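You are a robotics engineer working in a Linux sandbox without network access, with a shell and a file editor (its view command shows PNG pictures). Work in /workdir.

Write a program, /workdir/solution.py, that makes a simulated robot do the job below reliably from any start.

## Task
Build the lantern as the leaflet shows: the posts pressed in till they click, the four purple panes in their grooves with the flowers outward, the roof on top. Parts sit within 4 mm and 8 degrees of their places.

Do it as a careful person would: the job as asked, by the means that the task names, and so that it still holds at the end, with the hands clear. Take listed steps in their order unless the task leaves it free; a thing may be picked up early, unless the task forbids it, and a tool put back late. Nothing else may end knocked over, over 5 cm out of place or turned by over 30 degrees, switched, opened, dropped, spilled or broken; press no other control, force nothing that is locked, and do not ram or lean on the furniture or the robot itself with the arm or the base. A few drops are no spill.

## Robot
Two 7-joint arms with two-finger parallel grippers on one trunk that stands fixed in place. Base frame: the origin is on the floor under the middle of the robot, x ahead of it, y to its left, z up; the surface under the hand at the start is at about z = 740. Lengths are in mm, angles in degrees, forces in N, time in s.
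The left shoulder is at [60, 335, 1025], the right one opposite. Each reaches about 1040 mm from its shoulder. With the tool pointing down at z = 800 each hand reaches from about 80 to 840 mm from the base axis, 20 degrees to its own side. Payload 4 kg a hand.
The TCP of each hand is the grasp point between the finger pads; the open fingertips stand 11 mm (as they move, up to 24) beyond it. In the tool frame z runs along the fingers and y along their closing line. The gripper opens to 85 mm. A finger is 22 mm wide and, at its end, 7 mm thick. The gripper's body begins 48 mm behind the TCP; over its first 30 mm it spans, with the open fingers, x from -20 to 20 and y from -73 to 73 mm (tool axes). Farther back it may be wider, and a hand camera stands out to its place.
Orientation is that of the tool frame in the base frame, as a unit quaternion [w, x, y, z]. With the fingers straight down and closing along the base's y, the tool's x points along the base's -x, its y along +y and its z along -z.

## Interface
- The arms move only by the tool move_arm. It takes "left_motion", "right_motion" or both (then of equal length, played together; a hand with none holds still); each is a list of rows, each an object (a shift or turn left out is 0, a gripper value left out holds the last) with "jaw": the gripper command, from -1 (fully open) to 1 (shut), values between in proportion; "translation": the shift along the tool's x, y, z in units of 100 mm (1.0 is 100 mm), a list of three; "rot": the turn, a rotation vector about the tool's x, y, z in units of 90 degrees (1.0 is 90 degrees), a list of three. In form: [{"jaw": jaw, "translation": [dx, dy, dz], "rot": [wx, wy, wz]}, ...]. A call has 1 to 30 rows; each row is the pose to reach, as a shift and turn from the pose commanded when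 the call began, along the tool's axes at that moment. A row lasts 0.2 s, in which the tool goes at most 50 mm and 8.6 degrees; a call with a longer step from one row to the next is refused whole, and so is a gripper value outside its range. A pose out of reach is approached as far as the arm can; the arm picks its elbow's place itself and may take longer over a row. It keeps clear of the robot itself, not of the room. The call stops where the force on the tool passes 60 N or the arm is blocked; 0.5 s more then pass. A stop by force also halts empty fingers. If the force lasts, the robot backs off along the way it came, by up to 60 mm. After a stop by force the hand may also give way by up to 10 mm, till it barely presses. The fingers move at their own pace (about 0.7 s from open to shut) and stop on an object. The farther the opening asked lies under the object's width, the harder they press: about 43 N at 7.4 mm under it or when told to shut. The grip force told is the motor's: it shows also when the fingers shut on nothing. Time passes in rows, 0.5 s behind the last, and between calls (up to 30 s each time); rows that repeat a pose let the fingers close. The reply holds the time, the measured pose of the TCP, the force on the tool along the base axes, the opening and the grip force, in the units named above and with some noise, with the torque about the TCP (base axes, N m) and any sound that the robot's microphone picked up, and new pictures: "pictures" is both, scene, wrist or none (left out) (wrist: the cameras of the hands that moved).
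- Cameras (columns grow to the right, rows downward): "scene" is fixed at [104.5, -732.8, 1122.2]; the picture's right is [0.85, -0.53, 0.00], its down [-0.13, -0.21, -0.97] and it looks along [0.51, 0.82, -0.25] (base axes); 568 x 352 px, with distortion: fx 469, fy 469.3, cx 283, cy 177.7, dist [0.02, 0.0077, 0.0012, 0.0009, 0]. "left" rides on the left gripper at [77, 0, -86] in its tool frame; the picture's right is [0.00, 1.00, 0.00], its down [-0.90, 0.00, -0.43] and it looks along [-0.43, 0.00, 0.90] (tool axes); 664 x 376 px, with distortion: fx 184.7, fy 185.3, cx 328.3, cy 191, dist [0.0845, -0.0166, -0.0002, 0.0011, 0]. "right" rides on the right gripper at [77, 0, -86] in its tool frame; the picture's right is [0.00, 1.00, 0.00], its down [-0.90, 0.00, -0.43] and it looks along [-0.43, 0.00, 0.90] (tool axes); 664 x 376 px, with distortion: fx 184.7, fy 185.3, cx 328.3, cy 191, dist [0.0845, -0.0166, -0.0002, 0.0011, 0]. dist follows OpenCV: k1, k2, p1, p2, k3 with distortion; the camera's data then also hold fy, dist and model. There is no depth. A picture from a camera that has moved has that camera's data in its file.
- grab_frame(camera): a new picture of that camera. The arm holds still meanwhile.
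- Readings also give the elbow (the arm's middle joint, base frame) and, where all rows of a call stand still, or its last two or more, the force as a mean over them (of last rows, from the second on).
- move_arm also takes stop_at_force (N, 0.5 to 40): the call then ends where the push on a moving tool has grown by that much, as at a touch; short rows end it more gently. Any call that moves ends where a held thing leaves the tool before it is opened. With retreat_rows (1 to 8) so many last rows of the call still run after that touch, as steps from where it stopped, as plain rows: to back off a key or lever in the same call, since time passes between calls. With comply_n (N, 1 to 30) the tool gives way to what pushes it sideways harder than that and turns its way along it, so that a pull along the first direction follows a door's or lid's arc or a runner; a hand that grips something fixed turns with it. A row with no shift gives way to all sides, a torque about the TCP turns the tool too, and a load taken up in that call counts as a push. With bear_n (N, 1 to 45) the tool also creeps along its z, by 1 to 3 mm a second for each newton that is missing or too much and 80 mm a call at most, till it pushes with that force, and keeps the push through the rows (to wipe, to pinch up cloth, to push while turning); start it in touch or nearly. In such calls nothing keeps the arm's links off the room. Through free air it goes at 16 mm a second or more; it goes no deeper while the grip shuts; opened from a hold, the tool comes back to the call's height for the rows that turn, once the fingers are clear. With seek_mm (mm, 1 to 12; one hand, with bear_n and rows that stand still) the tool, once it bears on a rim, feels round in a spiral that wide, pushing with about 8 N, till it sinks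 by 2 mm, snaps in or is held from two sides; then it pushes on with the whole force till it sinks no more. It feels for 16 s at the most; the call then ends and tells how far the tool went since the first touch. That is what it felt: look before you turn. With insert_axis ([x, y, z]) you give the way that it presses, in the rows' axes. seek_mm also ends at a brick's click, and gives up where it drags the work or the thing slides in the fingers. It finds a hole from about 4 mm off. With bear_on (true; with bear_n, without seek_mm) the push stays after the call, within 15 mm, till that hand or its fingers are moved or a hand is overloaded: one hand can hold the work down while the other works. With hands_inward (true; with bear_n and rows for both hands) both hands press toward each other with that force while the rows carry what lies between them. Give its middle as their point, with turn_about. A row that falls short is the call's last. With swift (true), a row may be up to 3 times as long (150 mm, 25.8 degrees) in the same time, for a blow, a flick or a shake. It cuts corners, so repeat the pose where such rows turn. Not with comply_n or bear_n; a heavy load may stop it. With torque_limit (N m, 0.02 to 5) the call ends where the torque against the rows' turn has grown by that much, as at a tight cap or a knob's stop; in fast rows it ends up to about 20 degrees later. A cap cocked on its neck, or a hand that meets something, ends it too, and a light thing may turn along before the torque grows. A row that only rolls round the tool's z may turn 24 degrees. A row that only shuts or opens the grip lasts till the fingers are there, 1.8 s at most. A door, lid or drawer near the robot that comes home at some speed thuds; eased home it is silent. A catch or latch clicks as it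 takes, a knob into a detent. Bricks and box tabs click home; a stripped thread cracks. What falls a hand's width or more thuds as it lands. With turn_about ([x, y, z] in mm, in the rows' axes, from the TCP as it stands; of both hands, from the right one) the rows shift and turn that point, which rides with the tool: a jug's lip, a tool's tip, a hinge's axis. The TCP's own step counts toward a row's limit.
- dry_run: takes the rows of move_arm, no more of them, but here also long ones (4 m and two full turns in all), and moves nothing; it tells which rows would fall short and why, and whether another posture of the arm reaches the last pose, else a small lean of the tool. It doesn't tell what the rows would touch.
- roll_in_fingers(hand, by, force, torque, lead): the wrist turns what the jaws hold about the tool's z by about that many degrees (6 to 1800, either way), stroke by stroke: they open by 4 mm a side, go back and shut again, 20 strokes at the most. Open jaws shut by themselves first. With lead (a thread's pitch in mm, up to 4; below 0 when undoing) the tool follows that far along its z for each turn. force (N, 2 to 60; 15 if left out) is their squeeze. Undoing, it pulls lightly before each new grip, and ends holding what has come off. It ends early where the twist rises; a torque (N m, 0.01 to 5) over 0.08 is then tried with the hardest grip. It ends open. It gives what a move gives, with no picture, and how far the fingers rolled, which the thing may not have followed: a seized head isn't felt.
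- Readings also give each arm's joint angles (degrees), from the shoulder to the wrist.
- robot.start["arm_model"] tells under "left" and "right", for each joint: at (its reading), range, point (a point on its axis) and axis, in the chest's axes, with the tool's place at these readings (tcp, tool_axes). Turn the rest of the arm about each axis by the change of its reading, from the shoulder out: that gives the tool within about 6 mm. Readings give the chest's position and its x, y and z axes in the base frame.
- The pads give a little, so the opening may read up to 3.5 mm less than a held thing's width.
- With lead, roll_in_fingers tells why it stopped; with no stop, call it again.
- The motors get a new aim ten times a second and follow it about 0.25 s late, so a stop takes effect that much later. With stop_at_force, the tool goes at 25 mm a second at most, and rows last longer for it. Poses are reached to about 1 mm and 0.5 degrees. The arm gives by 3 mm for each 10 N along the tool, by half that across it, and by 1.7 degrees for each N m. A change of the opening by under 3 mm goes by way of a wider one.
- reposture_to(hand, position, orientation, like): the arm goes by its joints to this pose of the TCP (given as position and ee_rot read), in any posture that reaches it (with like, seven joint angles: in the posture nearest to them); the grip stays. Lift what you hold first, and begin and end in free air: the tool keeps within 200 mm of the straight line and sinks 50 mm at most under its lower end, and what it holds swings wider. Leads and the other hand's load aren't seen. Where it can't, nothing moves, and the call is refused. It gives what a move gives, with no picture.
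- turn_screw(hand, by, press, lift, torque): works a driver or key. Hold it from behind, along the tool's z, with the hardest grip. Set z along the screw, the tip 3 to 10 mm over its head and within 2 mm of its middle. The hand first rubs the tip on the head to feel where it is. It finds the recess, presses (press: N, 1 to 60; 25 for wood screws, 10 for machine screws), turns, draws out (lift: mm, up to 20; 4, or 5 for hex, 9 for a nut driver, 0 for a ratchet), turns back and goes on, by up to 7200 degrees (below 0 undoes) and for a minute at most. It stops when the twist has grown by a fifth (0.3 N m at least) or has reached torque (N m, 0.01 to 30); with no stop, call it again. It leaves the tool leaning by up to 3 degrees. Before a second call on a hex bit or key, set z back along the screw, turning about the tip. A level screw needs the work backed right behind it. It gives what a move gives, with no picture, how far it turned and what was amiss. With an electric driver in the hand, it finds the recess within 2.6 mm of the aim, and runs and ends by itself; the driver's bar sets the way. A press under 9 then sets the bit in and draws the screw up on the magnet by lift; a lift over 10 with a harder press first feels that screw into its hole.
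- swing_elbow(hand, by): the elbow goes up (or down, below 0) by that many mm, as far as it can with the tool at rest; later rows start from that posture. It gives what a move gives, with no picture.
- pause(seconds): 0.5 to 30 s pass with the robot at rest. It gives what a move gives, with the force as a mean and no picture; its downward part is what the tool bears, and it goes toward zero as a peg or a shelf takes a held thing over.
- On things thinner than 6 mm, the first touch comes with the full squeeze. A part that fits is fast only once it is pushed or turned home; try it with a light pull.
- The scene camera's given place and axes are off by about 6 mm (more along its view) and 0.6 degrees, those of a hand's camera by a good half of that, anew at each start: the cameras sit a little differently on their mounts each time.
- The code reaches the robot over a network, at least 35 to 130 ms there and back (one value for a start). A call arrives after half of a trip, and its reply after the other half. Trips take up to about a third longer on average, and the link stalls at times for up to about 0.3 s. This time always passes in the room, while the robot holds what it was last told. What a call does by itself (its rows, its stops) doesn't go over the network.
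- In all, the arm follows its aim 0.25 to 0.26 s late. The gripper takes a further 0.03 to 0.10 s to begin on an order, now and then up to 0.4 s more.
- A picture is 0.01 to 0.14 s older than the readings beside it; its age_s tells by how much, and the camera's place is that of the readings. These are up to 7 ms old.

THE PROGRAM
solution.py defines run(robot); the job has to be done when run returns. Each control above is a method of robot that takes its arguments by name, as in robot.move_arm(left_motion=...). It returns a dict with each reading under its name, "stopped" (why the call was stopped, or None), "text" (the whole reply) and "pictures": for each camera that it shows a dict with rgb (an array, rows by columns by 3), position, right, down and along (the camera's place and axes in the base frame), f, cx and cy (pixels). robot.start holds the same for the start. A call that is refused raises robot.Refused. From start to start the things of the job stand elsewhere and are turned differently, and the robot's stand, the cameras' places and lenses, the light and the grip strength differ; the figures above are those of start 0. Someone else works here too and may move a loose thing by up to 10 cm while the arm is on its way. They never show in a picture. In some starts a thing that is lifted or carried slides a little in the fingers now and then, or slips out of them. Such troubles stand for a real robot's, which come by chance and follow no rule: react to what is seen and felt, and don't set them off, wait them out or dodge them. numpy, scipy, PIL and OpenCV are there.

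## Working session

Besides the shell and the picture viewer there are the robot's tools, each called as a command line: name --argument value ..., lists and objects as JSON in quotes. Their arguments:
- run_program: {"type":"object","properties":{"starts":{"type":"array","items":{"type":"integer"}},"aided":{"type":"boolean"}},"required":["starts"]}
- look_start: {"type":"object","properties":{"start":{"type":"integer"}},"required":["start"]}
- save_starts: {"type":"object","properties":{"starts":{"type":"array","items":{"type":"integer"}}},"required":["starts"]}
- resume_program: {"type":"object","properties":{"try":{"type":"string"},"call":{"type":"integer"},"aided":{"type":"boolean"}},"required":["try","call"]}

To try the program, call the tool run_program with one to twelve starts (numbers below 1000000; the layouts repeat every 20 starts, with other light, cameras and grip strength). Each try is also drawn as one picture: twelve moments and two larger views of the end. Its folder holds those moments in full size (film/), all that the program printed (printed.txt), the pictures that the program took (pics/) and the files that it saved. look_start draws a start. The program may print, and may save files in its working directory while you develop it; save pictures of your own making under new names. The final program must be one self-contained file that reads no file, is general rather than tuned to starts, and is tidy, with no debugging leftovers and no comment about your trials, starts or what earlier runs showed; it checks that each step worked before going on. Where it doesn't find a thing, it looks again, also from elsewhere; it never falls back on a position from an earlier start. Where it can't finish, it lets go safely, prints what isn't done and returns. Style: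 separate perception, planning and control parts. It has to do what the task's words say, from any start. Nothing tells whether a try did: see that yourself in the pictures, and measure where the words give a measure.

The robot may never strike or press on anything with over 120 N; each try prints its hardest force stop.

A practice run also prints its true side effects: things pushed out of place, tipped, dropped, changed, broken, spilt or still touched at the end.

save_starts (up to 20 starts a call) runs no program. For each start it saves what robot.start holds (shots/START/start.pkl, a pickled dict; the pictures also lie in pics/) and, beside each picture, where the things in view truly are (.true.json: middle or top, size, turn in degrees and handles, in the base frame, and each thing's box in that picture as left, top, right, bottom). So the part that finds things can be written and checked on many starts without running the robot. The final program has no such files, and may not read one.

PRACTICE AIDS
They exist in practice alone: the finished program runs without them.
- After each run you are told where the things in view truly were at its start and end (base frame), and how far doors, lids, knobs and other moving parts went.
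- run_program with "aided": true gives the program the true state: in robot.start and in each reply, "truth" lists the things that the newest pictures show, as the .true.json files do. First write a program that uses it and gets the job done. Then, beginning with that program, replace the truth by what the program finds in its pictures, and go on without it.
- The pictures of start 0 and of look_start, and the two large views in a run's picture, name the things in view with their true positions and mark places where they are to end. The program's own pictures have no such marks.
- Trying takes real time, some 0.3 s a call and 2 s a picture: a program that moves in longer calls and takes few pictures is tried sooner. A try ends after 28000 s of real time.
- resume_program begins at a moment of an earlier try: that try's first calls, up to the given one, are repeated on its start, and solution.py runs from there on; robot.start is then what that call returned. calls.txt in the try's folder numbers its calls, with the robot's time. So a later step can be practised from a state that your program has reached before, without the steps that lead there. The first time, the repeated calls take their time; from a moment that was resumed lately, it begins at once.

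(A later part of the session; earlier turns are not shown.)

```bash
cd /workdir/runs; for s in 60 62 63; do echo == $s; grep -B7 -A3 -m1 'TROUBLE pane' 014_start$s/dbg.txt | cut -c1-150; done; echo == 45; grep -B3 -A4 -m1 'TROUBLE' 014_start45/dbg.txt | cut -c1-150; grep 'stock candle' 014_start45/dbg.txt; for s in 55 63; do echo == $s; grep -B4 -A5 -m1 'TROUBLE roof' 014_start$s/dbg.txt | cut -c1-150; done; grep -h 'inspect pane' 014*/dbg.txt | awk '{print $(NF-1)}' | sort -n | head -20 | tr '\n' ' '; cd ../dev; cat slip.py | head -30;  timeout 250 python3 slip.py '014_*' | cut -c1-200
```

```text
== 60
[124 328]   track ([543.2  13.9 758. ] y41.1 t0.0) 0.79 550
[127 338]   >> stopped in row 12 (right hand): TOUCH
[127 338]  felt True [ 0.7  -0.13 -1.36] [ 0.3 -0.2  0.2]
[130 342]   track ([543.4  13.4 758. ] y41.1 t0.0) 0.86 573
[130 342]   inspect pane ([ 0.3  0.1 -2.7] y-0.0 t0.0) 0.41 46
[131 344]   track ([543.3  13.2 758. ] y41.1 t0.0) 0.88 521
[131 344]   inspect pane ([0. 0. 0.] y-0.0 t0.0) 0.0 14
[131 344] TROUBLE pane the pane is not in its place
[138 363] stray pane ([599.1  56.8 812. ] y131.0 t1.2)
[141 376]   confirm pane ([596.   53.7 812. ] y131.1 t0.5) 0.66 
[145 384] grip ([595.1  54.9 858. ] y131.2 t179.7) 1.1 [-0.2  -0.12  0.51]
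== 62
[124 350]   track ([555.9  -5.2 758. ] y32.7 t0.0) 0.86 544
[126 358]   >> stopped in row 10 (right hand): TOUCH
[126 358]  felt True [0.28 0.32 2.87] [ 0.3 -0.2  0.2]
[129 363]   track ([555.7  -5.3 758. ] y32.6 t0.0) 0.9 568
[129 363]   inspect pane ([-0.1  0.1 -3.1] y0.0 t0.0) 0.46 52
[130 364]   track ([555.5  -5.1 758. ] y32.7 t0.0) 0.9 551
[130 364]   inspect pane ([0. 0. 0.] y0.0 t0.0) 0.0 14
[130 364] TROUBLE pane the pane is not in its place
[137 386] stray pane None
[142 403] stray pane ([613.5  28.4 812.4] y122.7 t0.2)
[145 415]   confirm pane ([611.5  31.2 812.5] y122.3 t0.3) 0.79 
== 63
[148 386]   track ([511.9  73.5 758. ] y49.8 t0.0) 0.88 457
[154 399]   >> stopped in row 12 (right hand): TOUCH
[154 399]  felt True [-0.37  0.68 -0.67] [-0.8  0.2 -0.7]
[157 403]   track ([512.1  73.5 758. ] y49.8 t0.0) 0.95 520
[157 403]   inspect pane ([1.6 0.3 0. ] y-0.0 t0.0) 0.48 73
[158 405]   track ([512.1  73.1 758. ] y49.8 t0.0) 0.94 500
[158 405]   inspect pane ([ 0.2  0.  -0.5] y-0.0 t0.0) 0.14 22
[158 405] TROUBLE pane the pane is not in its place
[165 424] stray pane ([560.4 123.  811.7] y139.5 t0.2)
[168 437]   confirm pane ([558.6 121.3 811.7] y138.9 t0.4) 0.69 
[172 445] grip ([559.  121.7 856.4] y138.9 t179.7) 1.3 [-0.12 -0.46  0.02]
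== 45
[76 215]   inspect post ([-0.2 -0.   0.1] y-0.0 t0.1) 0.97 123
[77 219]   confirm candle ([680.6 414.  746.6] y0.3 t6.3) 0.86 
[79 226]   confirm candle ([680.5 412.8 746.3] y0.3 t3.9) 0.03 
[79 226] TROUBLE candle the candle is not where it was
[84 239] stray candle ([652.1 401.8 747.6] y-0.0 t0.6)
[85 246]   confirm candle ([651.9 403.8 747.6] y0.1 t5.6) 0.91 
[87 253]   confirm candle ([651.9 402.8 747.6] y0.1 t2.9) 0.9 
[89 257] grip ([652.3 402.8 780. ] y-89.8 t179.6) 36.8 [ 0.06 -0.13 -0.17]
[11 30] stock candle ([682.6 411.8 747.1] y-0.1 t4.2)
== 55
[174 468]   confirm roof ([684.8 390.2 749.7] y13.4 t0.4) 0.86 
[176 475]   confirm roof ([684.3 390.5 749. ] y13.4 t0.2) 0.85 
[178 479] grip ([684.8 391.4 797.2] y-76.6 t179.8) 25.0 [-0.31 -0.15  0.16]
[180 483]   >> heard: thud stopped in row 9 (left hand): the held thing left the tool
[180 483] TROUBLE roof the roof left the fingers
[185 495] stray roof ([686.  388.9 748.6] y13.8 t0.5)
[188 511]   confirm roof ([685.9 389.3 749.6] y13.6 t0.5) 0.89 
[190 517]   confirm roof ([685.4 389.5 749.3] y13.6 t0.3) 0.86 
[192 521] grip ([685.4 390.2 796.7] y-76.5 t179.7) 24.9 [-0.1   0.03  0.23]
[194 527]    held [0.38 0.38 0.25] 0.5 [-0.12  0.03 -1.04 -0.05 -0.08 -0.39] [-1.03  0.05 -1.14 -0.06  0.41  0.03]
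== 63
[226 573]   confirm roof ([733.8 497.1 749. ] y62.1 t0.2) 0.96 
[228 580]   confirm roof ([734.  497.1 749.5] y62.1 t0.1) 0.92 
[230 584] grip ([733.8 497.7 796.5] y-117.9 t179.6) 24.6 [ 0.19 -0.21  0.13]
[232 587]   >> stopped in row 6 (left hand): the held thing left the tool
[232 587] TROUBLE roof the roof left the fingers
[237 600] stray roof ([739.2 492.9 748.8] y61.4 t0.3)
[241 615]   confirm roof ([739.6 493.  748.6] y61.4 t0.3) 1.0 
[243 622]   confirm roof ([739.6 493.2 749.1] y61.3 t0.2) 0.99 
[246 627] grip ([739.8 493.5 797.2] y-118.7 t179.9) 24.6 [ 0.04 -0.07 -0.11]
[248 633]    held [0.72 0.71 0.19] 0.71 [ 0.05  0.04 -1.16 -0.05  0.06 -0.06] [-0.06  0.06 -1.15 -0.08  0.25 -0.06]
0.0 0.0 0.0 0.03 0.07 0.14 0.21 0.21 0.41 0.43 0.46 0.46 0.48 0.48 0.48 0.52 0.52 0.57 0.69 0.73 import pickle,sys,numpy as np,glob
from scipy.spatial.transform import Rotation as Ro
np.set_printoptions(precision=1,suppress=True,linewidth=200)
for run in sorted(sum((glob.glob('/workdir/runs/'+a) for a in sys.argv[1:]),[])):
    log=pickle.load(open(run+'/log.pkl','rb'));ref={};ev=[]
    for i,(m,kw,o) in enumerate(log):
        if not isinstance(o,dict) or 'left_position' not in o: continue
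        if 'left the tool' in str(o.get('stopped')): ev.append(f'{i} t{o["time"]} OUT {o.get("heard")}')
        for s in ('left','right'):
            if o[s+'_gripper_force']<10 or o[s+'_width']<.4: ref.pop(s,None);continue
            w,x,y,z=o[s+'_ee_rot'];R=Ro.from_quat([x,y,z,w]).as_matrix();p=np.array(o[s+'_position'])
            c=[(R.T@(t['centre']-p),t) for t in o.get('truth') or [] if 'board' not in t['name'] and 'base' not in t['name']]
            W={'grooved post':18,'battery candle':37,'amber shade':52,'purple pane':1,'lantern roof':25}
            c=[q for q in c if abs(W.get(q[1]['name'],-9)-o[s+'_width'])<3 and np.linalg.norm(q[0])<70]
            if not c: continue
            v,t=min(c,key=lambda q:np.linalg.norm(q[0][:2]))
            if s not in ref: ref[s]=(v,t['tilt'],o['time'])
            elif np.linalg.norm(v-ref[s][0])>2.2 or abs(t['tilt']-ref[s][1])>2.5:
                ev.append(f"{i} t{o['time']} +{o['time']-ref[s][2]:.0f}s {t['name'].split()[-1]} d{v-ref[s][0]} tilt{t['tilt']}");ref[s]=(v,t['tilt'],ref[s][2])
    print(run.split('/')[-1],' | '.join(ev))
014_start45 30 t97.6 +5s post d[-0.9  0.4  4.1] tilt0 | 123 t342.3 +1s pane d[-0.6 -0.6 25.2] tilt90
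014_start53 30 t95.5 +5s post d[ 0.  -0.3  2.8] tilt0 | 48 t132.7 +5s post d[0.  0.1 2.9] tilt0
014_start55 30 t96.3 +6s post d[-1.  -0.4  2.1] tilt1 | 89 t239.9 +6s candle d[ 0.2  0.4 -0. ] tilt2 | 108 t291.5 +6s shade d[-0.2  0.2  0.1] tilt1 | 123 t331.6 +1s pane d[ 0.3  0.4 18.8] tilt90 | 180
014_start58 117 t313.9 +8s pane d[-0.2 -0.4  2.4] tilt90
014_start59 
014_start60 
014_start61 
014_start62 123 t345.9 +7s pane d[ 0.9 -0.7  4.1] tilt90 | 267 t794.8 +156s pane d[ 0.4 -0.1  6.7] tilt90
014_start63 83 t217.6 +5s post d[-0.6 -0.2  2.2] tilt0 | 112 t292.8 +6s shade d[ 0.4 -0.4 11. ] tilt1 | 232 t587.2 OUT None
014_start64 
014_start65 
014_start66 
```

```bash
cd /workdir; ls; wc -l src/*; cat src/a_head.py src/b_see.py
```

```text
dev
mont.py
pics
runs
shots
solution.py
src
src_v1
start0
v
  171 src/a_head.py
  430 src/b_see.py
  120 src/c2_scene.py
  215 src/c_find.py
  274 src/d_plan.py
  170 src/e_ctl.py
  318 src/f_job.py
 1698 total
"""Builds the lantern: posts, candle, shade, panes and roof, in the leaflet's order.

Lengths are in mm, angles in degrees, forces in N. The file has five parts:
geometry, the kit's dimensions, perception, planning and control; the job at
its end strings them together.
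"""
import itertools
from collections import namedtuple

import cv2
import numpy as np
from scipy import ndimage
from scipy.optimize import least_squares
from scipy.spatial.transform import Rotation

# =============================================================================
# Geometry
# =============================================================================

X, Y, Z = np.eye(3)


def unit(v):
    v = np.asarray(v, float)
    return v / np.maximum(np.linalg.norm(v, axis=-1, keepdims=True), 1e-9)


def rotation(vector):
    return Rotation.from_rotvec(vector, degrees=True).as_matrix()


def rotation_vector(matrix):
    return Rotation.from_matrix(matrix).as_rotvec(degrees=True)


def heading(v):
    return float(np.degrees(np.arctan2(v[1], v[0])))


def direction(angle):
    return rotation(angle * Z) @ X


def angle_between(a, b):
    return float(np.degrees(np.arccos(np.clip(unit(a) @ unit(b), -1, 1))))


def wrap(angle, period=360.0):
    return (angle + period / 2) % period - period / 2


class Pose:
    """A rigid placement: `a @ b` composes, `a(points)` maps points."""

    def __init__(self, t=(0, 0, 0), R=None):
        self.t = np.array(t, float)
        self.R = np.eye(3) if R is None else R

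    def __matmul__(self, other):
        return Pose(self(other.t), self.R @ other.R)

    def __call__(self, points):
        return np.asarray(points, float) @ self.R.T + self.t

    def inverse(self):
        return Pose(-self.R.T @ self.t, self.R.T)

    def shifted(self, offset):
        return Pose(self.t + offset, self.R)

    def nudged(self, step):
        """Shifted by step[:3] and turned by step[3:], in its own axes."""
        return self @ Pose(step[:3], rotation(step[3:]))

    def distance(self, other):
        return float(np.linalg.norm(self.t - other.t))

    def angle(self, other):
        return float(np.linalg.norm(rotation_vector(self.R.T @ other.R)))

    @property
    def yaw(self):
        return heading(self.R[:, 0])

    @property
    def tilt(self):
        return angle_between(self.R[:, 2], Z)


def upright(position, yaw=0.0):
    return Pose(position, rotation(yaw * Z))


def turn(vector):
    return Pose(R=rotation(vector))


def grid_in_box(low, high, step):
    axes = [np.linspace(a, b, max(2, int(np.ceil((b - a) / step)) + 1)) for a, b in zip(low, high)]
    return np.stack(np.meshgrid(*axes), -1).reshape(-1, 3)


def box_blocks(low, high, eye, points):
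    """Which sight lines from the eye to the points pass through the box."""
    ray = points - eye
    ray = np.where(np.abs(ray) < 1e-9, 1e-9, ray)
    a, b = (np.asarray(low) - eye) / ray, (np.asarray(high) - eye) / ray
    enter, leave = np.minimum(a, b).max(-1), np.maximum(a, b).min(-1)
    return (enter < leave) & (enter < 1) & (leave > 0)


# =============================================================================
# Dimensions
# =============================================================================

TABLE_Z = 740.0
BOARD_HEIGHT, BOARD_HALF = 8.0, (130.0, 160.0)

# Base: origin in the middle of its top face.
PLATE_HALF, BASE_HEIGHT = 80.0, 18.0
SOCKET_OFFSET, SOCKET_HALF = 64.7, 7.5
RING_RADIUS, RING_HEIGHT = 21.2, 5.0

# Post: origin in the middle of its top face, under the pin.
POST_HALF, POST_BODY, TENON_HALF, TENON_LENGTH = 9.0, 123.5, 5.0, 11.0
PIN_RADIUS, PIN_HEIGHT = 3.0, 8.5
MOUTH_HALF, MOUTH_DEPTH, CORE_HALF = 3.2, 8.0, 4.0
POST_TOP_IN_HOLDER, HOLDER_HALF = 144.5, 15.0
END_FOR_END = Pose(-POST_BODY * Z, rotation(180 * Y))

# Candle, shade and roof: origin in the middle of the underside.
CANDLE_RADIUS, CANDLE_FOOT, CANDLE_HEIGHT = 18.2, 2.0, 21.7
FLAME_RADIUS, FLAME_HALF_HEIGHT, FLAME_TOP = 3.8, 8.6, 39.6
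SHADE_RADIUS, SHADE_RIM, SHADE_BORE, SHADE_HEIGHT = 25.8, 25.0, 23.5, 60.0
ROOF_THICKNESS, ROOF_HOLE_HALF = 6.0, 3.7
KNOB_RADIUS, KNOB_FOOT, KNOB_SHOULDER, KNOB_TOP = 12.4, 20.0, 42.0, 46.0

# Pane: origin in its middle, y out of the flowered face.
PANE_RADIUS, PANE_THICKNESS, PANE_HOLE = 60.0, 1.2, 7.5
PANE_MIDDLE_IN_HOLDER = 72.0

# Hand, in the tool frame.
FULL_OPENING = 85.0
DOWN = np.diag([-1.0, 1.0, -1.0])
CAMERA_PLACE = np.array([76.9, 0.0, -86.3])
CAMERA_AXES = rotation(-25.5 * Y) @ np.column_stack([Y, -X, Z])


def fingertip(opening):
    """How far the fingertips stand beyond the TCP; they swing on 57 mm links."""
    return 24.3 - 57.0 + np.sqrt(57.0 ** 2 - (min(opening, FULL_OPENING) / 2 - 5.4) ** 2)


def finger_boxes(opening):
    """Boxes round the pads, links and palm."""
    half, tip = opening / 2, fingertip(opening)
    boxes = [((-21, -46, -80), (21, 46, -46))]
    for x, inner, outer, back, front in ((11.5, 0, 8, 18, -0.5), (11.5, 0, 15, 40, 16),
                                         (20, -4, 30, 72, 36)):
        for side in (-1, 1):
            y = sorted((side * max(half + inner, 0), side * (half + outer)))
            boxes.append(((-x, y[0], tip - back), (x, y[1], tip - front)))
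    return boxes


def hand_boxes(opening):
    """The fingers with the knuckles, wrist and camera behind them."""
    return finger_boxes(opening) + [((-20, -73, -80), (20, 73, -48)),
                                    ((-62, -45, -200), (45, 45, -76)),
                                    ((30, -25, -200), (105, 25, -72))]


# =============================================================================
# Perception: views
# =============================================================================

# Colours as ranges of log(red/green), log(blue/green) and log(green), less the table's own.
COLOURS = {"wood": ((-.12, -.10, -.7), (.13, .07, .6)), "brown": ((-.11, .07, -1.3), (.11, .27, .12)),
           "amber": ((.14, -3, -2), (.9, .08, .4)), "brass": ((-.15, -2, -.9), (.17, -.16, .5)),
           "white": ((-.30, .05, .12), (-.07, .4, 1)), "slate": ((-.40, .20, -.8), (-.16, .45, .15)),
           "purple": ((-.10, .50, -2.5), (.70, 2, .1)), "red": ((.50, .10, -2.5), (2.5, .60, .1)),
           "pine": ((-.26, -.02, -.15), (-.02, .24, .8))}
COLOUR_SOFTNESS = np.array([.04, .04, .15])

Shape = namedtuple("Shape", "name edges boxes")
Part = namedtuple("Part", "shape pose")


def tones(rgb):
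    red, green, blue = np.moveaxis(np.log(np.maximum(rgb, 0) + 8), -1, 0)
    return np.stack([red - green, blue - green, green], -1)


def hidden(eye, points, parts):
    """Which points the parts hide from the eye."""
    blocked = np.zeros(len(points), bool)
    for shape, pose in parts:
        inverse = pose.inverse()
        local_eye, local = inverse(eye), inverse(points)
        for low, high in shape.boxes:
            blocked |= box_blocks(np.subtract(low, 1), np.add(high, 1), local_eye, local)
    return blocked


class Camera:
    """What is learnt about a hand's camera: its mount's error and how the table looks to it."""

    def __init__(self):
        self.error = np.zeros(6)
        self.table_tone = np.zeros(3)

    def learn_table(self, views):
        points = grid_in_box((350, -500, TABLE_Z), (750, 600, TABLE_Z), 10)
        seen = np.vstack([tones(v.sample(v.project(points)[None])[0][v.shows(points)]) for v in views])
        warmth = seen[:, 0] - seen[:, 1]
        wood = seen[(warmth > .3) & (warmth < 1.1) & (seen[:, 0] < .45) & (seen[:, 1] < -.1)]
        if len(wood):
            self.table_tone = np.median(wood[wood[:, 2] > np.median(wood[:, 2]) - .3], 0)


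class View:
    """A picture of a hand's camera, with the tool's pose and opening at that time."""

    def __init__(self, picture, tcp, opening, camera):
        self.rgb = np.asarray(picture["rgb"], np.float32)
        self.focal = np.array([picture["f"], picture.get("fy", picture["f"])])
        self.centre = np.array([picture["cx"], picture["cy"]])
        self.distortion = np.asarray(picture.get("dist", np.zeros(5)), float)
        axes = np.column_stack([picture[k] for k in ("right", "down", "along")])
        self.tool = Pose(tcp, Rotation.from_matrix(axes).as_matrix() @ CAMERA_AXES.T)
        self.fingers = Part(Shape("fingers", None, finger_boxes(opening)), self.tool)
        self.camera = camera

    def eye(self, error=None):
        error = self.camera.error if error is None else error
        return self.tool @ Pose(CAMERA_PLACE, CAMERA_AXES).nudged(error)

    def project(self, points, error=None):
        q = self.eye(error).inverse()(points)
        x, y = (np.clip(q[..., k] / np.maximum(q[..., 2], 1.0), -1.9, 1.9) for k in (0, 1))
        k1, k2, p1, p2, k3 = self.distortion
        r2 = x * x + y * y
        gain = 1 + r2 * (k1 + r2 * (k2 + r2 * k3))
        bent = np.stack([x * gain + 2 * p1 * x * y + p2 * (r2 + 2 * x * x),
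                         y * gain + 2 * p2 * x * y + p1 * (r2 + 2 * y * y)], -1)
        return bent * self.focal + self.centre

    def cast(self, pixels, z):
        """Where the sight lines through the pixels reach the height z."""
        flat = cv2.undistortPoints(((pixels - self.centre) / self.focal)[:, None], np.eye(3), self.distortion)
        eye = self.eye()
        rays = np.column_stack([flat[:, 0], np.ones(len(pixels))]) @ eye.R.T
        return eye.t + rays * (z - eye.t[2]) / np.minimum(rays[:, 2:], -1e-3)

    def shows(self, points, covers=()):
        """Which points lie in the picture, hidden neither by the fingers nor by the covers."""
        eye, pixels = self.eye(), self.project(points)
        seen = np.all((pixels > 4) & (pixels < np.array(self.rgb.shape[1::-1]) - 5), -1)
        seen &= (points - eye.t) @ eye.R[:, 2] > 20
        return seen & ~hidden(eye.t, points, [self.fingers, *covers])

    def sample(self, pixels):
        pixels = pixels.astype(np.float32)
        return cv2.remap(self.rgb, pixels[..., 0], pixels[..., 1], cv2.INTER_CUBIC,
                         borderMode=cv2.BORDER_REPLICATE)

    def likeness(self, rgb, colours):
        """How well pixel values match any of the named colours, from 0 to 1."""
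        tone, best = tones(rgb) - self.camera.table_tone, 0
        for low, high in (COLOURS[name] for name in colours.split()):
            inside = np.minimum(tone - low, high - tone) / COLOUR_SOFTNESS + .5
            best = np.maximum(best, np.clip(inside, 0, 1).prod(-1))
        return np.float32(best)

    def open_area(self, covers=()):
        """A mask of the picture without the fingers and the covers."""
        mask = np.ones(self.rgb.shape[:2], np.float32)
        for shape, pose in [self.fingers, *covers]:
            for low, high in shape.boxes:
                outline = cv2.convexHull(np.int32(self.project(pose(grid_in_box(low, high, 30)))))
                cv2.fillConvexPoly(mask, outline, 0)
        return mask


# =============================================================================
# Perception: what each part's edges look like
# =============================================================================

# An edge is a step from inside to outside in a mix of the colours, or a thin line.
DARK, BRIGHT, WHITE, AMBER, ANY_STEP, DARK_LINE, BRIGHT_LINE = range(7)
EDGE_COLOURS = np.array([[0, 1, 0], [-.5, -.5, 0], [0, -.3, -.7], [-.3, 0, .8], [0, 0, 0],
                         [.5, .5, 0], [-.5, -.5, 0]], np.float32)

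Edges = namedtuple("Edges", "points tangents outward kinds")


def join(pieces):
    return Edges(*(np.concatenate(values) for values in zip(*pieces)))


def segment(a, b, outward, kind, step=3.0):
    a, b = np.array(a, float), np.array(b, float)
    count = max(2, int(np.linalg.norm(b - a) / step))
    points = a + np.outer((np.arange(count) + .5) / count, b - a)
    return Edges(points, np.tile(unit(b - a), (count, 1)), np.tile(unit(outward), (count, 1)),
                 np.full(count, kind))


def circle(radius, z, kind, step=3.0, keep=None):
    angles = np.linspace(0, 2 * np.pi, int(2 * np.pi * radius / step), endpoint=False)
    radial = np.column_stack([np.cos(angles), np.sin(angles), 0 * angles])
    if keep is not None:
        radial = radial[keep(radial)]
    return Edges(radial * radius + z * Z, np.cross(Z, radial), radial, np.full(len(radial), kind))


def sides():
    """The outward and lengthwise directions of a square's four sides."""
    return [(direction(90 * k), direction(90 * k + 90)) for k in range(4)]


def square(middle, half, kind, step=3.0):
    return [segment(middle + half * out - .75 * half * along, middle + half * out + .75 * half * along,
                    out, kind, step) for out, along in sides()]


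def prism_outline(eye, half, bottom, top, kind, step=3.0, ends=(-1, 1)):
    """The silhouette of a square prism about the z axis."""
    pieces = []
    for out, along in sides():
        facing = eye @ out > half
        for end in ends:
            z = top if end > 0 else bottom
            if facing != (end * (eye[2] - z) > 0):
                middle, reach = half * out + z * Z, .92 * half * along
                pieces.append(segment(middle - reach, middle + reach, out + end * Z, kind, step))
        if facing != (eye @ along > half) and top - bottom > 30:
            corner = half * (out + along)
            pieces.append(segment(corner + bottom * Z, corner + top * Z, out + along, kind, step))
    return pieces


def cylinder_outline(eye, radius, bottom, top, kind, step=2.5, ends=(-1, 1)):
    """The silhouette of a cylinder about the z axis."""
    pieces = []
    for end in ends:
        z = top if end > 0 else bottom
        cap_facing = end * (eye[2] - z) > 0
        arc = circle(radius, z, kind, step, lambda radial: (radial @ eye > radius) != cap_facing)
        pieces.append(arc._replace(outward=arc.outward + end * Z))
    distance = np.hypot(eye[0], eye[1])
    if distance > radius + 15:
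        for side in (-1, 1):
            out = direction(heading(eye) + side * np.degrees(np.arccos(radius / distance)))
            pieces.append(segment(radius * out + bottom * Z, radius * out + top * Z, out, kind, step))
    return pieces


def ellipsoid_outline(eye, middle, half_axes, kind, count=24):
    """The silhouette of a small ellipsoid."""
    sight = unit((eye - middle) / half_axes)
    first = unit(np.cross(sight, X + .3 * Y))
    angles = np.linspace(0, 2 * np.pi, count, endpoint=False)
    radial = np.outer(np.cos(angles), first) + np.outer(np.sin(angles), np.cross(sight, first))
    return Edges(middle + radial * half_axes, unit(np.cross(sight, radial) * half_axes),
                 unit(radial * half_axes), np.full(count, kind))


def corners():
    return [SOCKET_OFFSET * (out + along) for out, along in sides()]


def base_edges(eye):
    pieces = prism_outline(eye, PLATE_HALF, -BASE_HEIGHT, 0, DARK)
    for corner in corners():
        pieces += square(corner, SOCKET_HALF, DARK)
    return join(pieces)


def post_edges(eye):
    pieces = prism_outline(eye, POST_HALF, -POST_BODY, 0, ANY_STEP, 4.0, ends=(-1,))
    pieces += cylinder_outline(eye, PIN_RADIUS, 1, PIN_HEIGHT - 3.5, AMBER, 1.0, ends=())
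    for out, along in sides():
        if unit(eye + POST_BODY / 2 * Z) @ out > .15:
            face = POST_HALF * out
            pieces.append(segment(face - (MOUTH_DEPTH + 3) * Z, face - (POST_BODY - 3) * Z,
                                  along, DARK_LINE, 4.0))
        for side in (-1, 1) if eye[2] > 20 and unit(eye) @ out > -.25 else ():
            lip = side * MOUTH_HALF * along
            pieces.append(segment(lip + (CORE_HALF + .5) * out, lip + (POST_HALF - 1) * out,
                                  -side * along, BRIGHT, .8))
    return join(pieces)


def lying_post_edges(eye):
    """A post seen from its side also shows the edges of its top and of its tenon's end."""
    return join([post_edges(eye), *prism_outline(eye, POST_HALF, -1, 0, ANY_STEP, 2.0, ends=(1,)),
                 *prism_outline(eye, TENON_HALF, -POST_BODY - TENON_LENGTH, -POST_BODY, ANY_STEP, 2.0, ends=(-1,))])


def candle_edges(eye):
    pieces = cylinder_outline(eye, CANDLE_RADIUS, CANDLE_FOOT, CANDLE_HEIGHT, WHITE, 2.0)
    pieces.append(circle(CANDLE_RADIUS, CANDLE_HEIGHT, ANY_STEP, 2.0, lambda radial: radial @ eye > CANDLE_RADIUS))
    pieces.append(ellipsoid_outline(eye, (FLAME_TOP - FLAME_HALF_HEIGHT) * Z,
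                                    np.array([FLAME_RADIUS, FLAME_RADIUS, FLAME_HALF_HEIGHT]), AMBER))
    return join(pieces)


def shade_edges(eye):
    pieces = cylinder_outline(eye, SHADE_RADIUS, 0, SHADE_HEIGHT, AMBER, ends=(-1,))
    pieces.append(circle(SHADE_RIM, SHADE_HEIGHT, BRIGHT_LINE))
    pieces.append(circle(SHADE_BORE, SHADE_HEIGHT, DARK))
    return join(pieces)


def roof_edges(eye):
    pieces = prism_outline(eye, PLATE_HALF, 0, ROOF_THICKNESS, DARK)
    pieces += cylinder_outline(eye, KNOB_RADIUS, KNOB_FOOT + 8, KNOB_SHOULDER, BRIGHT, ends=(1,))
    for corner in corners():
        pieces += square(corner + ROOF_THICKNESS * Z, ROOF_HOLE_HALF, ANY_STEP, 2.5)
    return join(pieces)


def pane_edges(eye):
    face = np.sign(eye[1]) * PANE_THICKNESS / 2
    rim = circle(PANE_RADIUS - .3, face, DARK)
    stand_up = rotation(-90 * X)
    return Edges(*(values @ stand_up.T for values in rim[:3]), rim.kinds)


def column(half, bottom, top):
    return (-half, -half, bottom), (half, half, top)


def disc_boxes(radius, half_thickness):
    return [((-radius * np.cos(a), -half_thickness, -radius * np.sin(b)),
             (radius * np.cos(a), half_thickness, radius * np.sin(b)))
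            for a, b in itertools.pairwise(np.linspace(0, np.pi / 2, 5))]


BASE = Shape("base", base_edges, [column(PLATE_HALF, -BASE_HEIGHT, -2)])
POST = Shape("post", post_edges, [column(POST_HALF, -POST_BODY, 0), column(PIN_RADIUS, 0, PIN_HEIGHT),
                                  column(TENON_HALF, -POST_BODY - TENON_LENGTH, -POST_BODY)])
CANDLE = Shape("candle", candle_edges, [column(CANDLE_RADIUS, 0, CANDLE_HEIGHT), column(4, 0, FLAME_TOP)])
SHADE = Shape("shade", shade_edges, [column(SHADE_RADIUS, 0, SHADE_HEIGHT)])
PANE = Shape("pane", pane_edges, disc_boxes(PANE_RADIUS, 1.5))
ROOF = Shape("roof", roof_edges, [column(PLATE_HALF, 0, ROOF_THICKNESS), column(40, 0, KNOB_FOOT - 6),
                                  column(KNOB_RADIUS, 0, KNOB_TOP)])
HOLDER = Shape("holder", None, [column(HOLDER_HALF, -POST_TOP_IN_HOLDER, -POST_BODY)])


def placed_edges(part, eye):
    """A part's edges in the frame that its pose is given in."""
    own, R = part.shape.edges(part.pose.inverse()(eye)), part.pose.R
    return Edges(part.pose(own.points), own.tangents @ R.T, own.outward @ R.T, own.kinds)


def frame_edges(built):
    """The edges of the base with its posts, less what the built parts hide of each other."""
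    def edges(eye):
        pieces = []
        for part in [Part(BASE, Pose())] + [p for p in built if p.shape is POST]:
            own = placed_edges(part, eye)
            seen = ~hidden(eye, own.points, [p for p in built if p is not part])
            pieces.append(Edges(*(values[seen] for values in own)))
        return join(pieces)
    return edges


# =============================================================================
# Perception: fitting a part's edges to pictures
# =============================================================================

Fit = namedtuple("Fit", "pose support probes")
EDGE_THRESHOLD = .05
PROFILE_STEP = .5


class Probe:
    """The edge strength across each visible model edge of a part in one view."""

    def __init__(self, view, model, pose, reach, covers):
        edges = model(pose.inverse()(view.eye().t))
        world = pose(edges.points)
        seen = view.shows(world, covers)
        self.view, self.points, kinds, world = view, edges.points[seen], edges.kinds[seen], world[seen]
        self.pixels = view.project(world)
        along = unit(view.project(pose(self.points + .3 * edges.tangents[seen])) - self.pixels)
        outward = view.project(pose(self.points + .3 * edges.outward[seen])) - self.pixels
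        across = np.column_stack([along[:, 1], -along[:, 0]])
        self.across = across * np.where(np.sum(across * outward, 1) < 0, -1, 1)[:, None]
        self.offsets = np.arange(-reach, reach + .01, PROFILE_STEP)
        self.strength = np.zeros((len(world), len(self.offsets)))
        if len(world):
            self.strength = self._measure(along, kinds, reach)

    def _measure(self, along, kinds, reach):
        steps = np.arange(-reach - 2, reach + 2.01, PROFILE_STEP)
        line = self.pixels[:, None] + self.across[:, None] * steps[None, :, None]
        colour = sum(self.view.sample(line + k * along[:, None]) for k in (-1, 0, 1)) / 3
        mixed = np.einsum("nsc,nc->ns", colour, EDGE_COLOURS[kinds])
        step = mixed[:, 6:-2] - mixed[:, 2:-6]
        any_step = np.linalg.norm(colour[:, 6:-2] - colour[:, 2:-6], axis=2) * .6
        thin = (mixed[:, 8:] + mixed[:, :-8]) / 2 - mixed[:, 4:-4] - .3 * abs(mixed[:, 8:] - mixed[:, :-8])
        kind = kinds[:, None]
        response = np.where(kind == ANY_STEP, any_step, np.where(kind >= DARK_LINE, thin, step))
        return response / (colour.mean((1, 2))[:, None] + 30)

    def moved(self, pose, error=None):
        """How far each edge lies across from where it was probed, were the part at pose."""
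        return np.sum((self.view.project(pose(self.points), error) - self.pixels) * self.across, 1)

    def peaks(self):
        """The offset of the best edge near the middle of each profile, and whether there is one."""
        s = self.strength
        inner, rows = s[:, 1:-1], np.arange(len(s))
        is_peak = (inner >= s[:, :-2]) & (inner > s[:, 2:]) & (inner > EDGE_THRESHOLD)
        k = np.argmax(is_peak * inner / (1 + (self.offsets[1:-1] / 1.5) ** 2), 1) + 1
        a, b, c = s[rows, k - 1], s[rows, k], s[rows, k + 1]
        fraction = np.clip((a - c) / np.minimum(a - 2 * b + c, -1e-9) / 2, -1, 1)
        return self.offsets[k] + PROFILE_STEP * fraction, is_peak.any(1)


def edge_slopes(probes, guess, step):
    """How the edges move in the pictures with each of the pose's six freedoms."""
    return np.column_stack([
        np.concatenate([p.moved(guess.nudged(step + .1 * e)) for p in probes]) / .1 for e in np.eye(6)])


def search_pose(probes, guess, step, spread, random):
    """The nearby step of the pose that puts the most model edges on picture edges."""
    slopes = edge_slopes(probes, guess, step)
    strength = np.vstack([np.clip(p.strength, 0, None) for p in probes])
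    strength = strength / (strength + 4 * EDGE_THRESHOLD)
    rows, width = np.arange(len(strength)), strength.shape[1]
    mean, covariance = step, np.diag(spread ** 2)
    for blur in (4, 3, 2, 1.5, 1):
        smooth = np.pad(ndimage.gaussian_filter1d(strength, blur, axis=1), ((0, 0), (1, 1))) * blur ** .5
        trials = random.multivariate_normal(mean, covariance, 1500, method="cholesky")
        trials[0] = mean
        columns = np.rint((trials - step) @ slopes.T / PROFILE_STEP + (width + 1) / 2).astype(int)
        score = smooth[rows, np.clip(columns, 0, width + 1)].mean(1)
        score -= .002 * np.sum((trials / spread) ** 2, 1)
        best = trials[np.argsort(-score)[:30]]
        mean = best[:5].mean(0)
        covariance = 1.5 * np.cov(best.T) + np.diag((.03 * spread) ** 2)
    return mean


def fit(views, model, guess, spread, covers=(), reach=12):
    """Moves the guess till the model's edges lie on those of the pictures.

    The spread tells how far off the guess may be, along and about its own axes.
    The support is the share of the visible edges that were found in the end.
    """
    spread, step = np.array(spread, float), np.zeros(6)
    probe = lambda pixels: [Probe(v, model, guess.nudged(step), pixels, covers) for v in views]
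    if reach:
        probes = probe(reach)
        if sum(len(p.points) for p in probes) < 15:
            return Fit(guess, 0.0, probes)
        step = search_pose(probes, guess, step, spread, np.random.default_rng(0))
    for softness in (1.2, .8, .5, .5):
        probes = probe(3)
        offsets, found = (np.concatenate(c) for c in zip(*(p.peaks() for p in probes)))
        if len(found) < 15:
            return Fit(guess, 0.0, probes)
        slopes, change = edge_slopes(probes, guess, step), np.zeros(6)
        for _ in range(4):
            weights = found / (1 + ((offsets - slopes @ change) / softness) ** 2)
            change = np.linalg.solve((slopes.T * weights) @ slopes + np.diag(spread ** -2.0),
                                     (slopes.T * weights) @ offsets - step / spread ** 2)
        step = step + change
    return Fit(guess.nudged(step), float(np.mean(found & (abs(offsets - slopes @ change) < 1))), probes)


def calibrate(views, base):
    """Finds the camera's mount and the base's pose together, from views of the base.

    Returns the base's pose and the support that each view gives it.
    """
    camera = views[0].camera
    spread = np.array([20, 20, .05, .01, .01, 10, 3, 3, 6, .4, .4, .4])
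    fits = [fit([v], base_edges, base, (6, 6, 4, .3, .3, 3), reach=14) for v in views]
    state = np.r_[np.zeros(6), camera.error]
    probes = [f.probes[0] for f in fits if f.support > .4]
    for _ in range(3 if probes else 0):
        targets = [p.peaks() for p in probes]

        def misfit(x):
            pose = base.nudged(x[:6])
            return np.concatenate([(p.moved(pose, x[6:]) - offsets)[found]
                                   for p, (offsets, found) in zip(probes, targets)] + [x / spread])

        state = least_squares(misfit, state, loss="soft_l1", f_scale=.4, max_nfev=25).x
        camera.error = state[6:]
        probes = [Probe(v, base_edges, base.nudged(state[:6]), 3, ()) for v in views]
    supports = [np.mean(found & (abs(offsets) < 1)) if len(found) else 0.0
                for offsets, found in (p.peaks() for p in probes)]
    return base.nudged(state[:6]), supports
```

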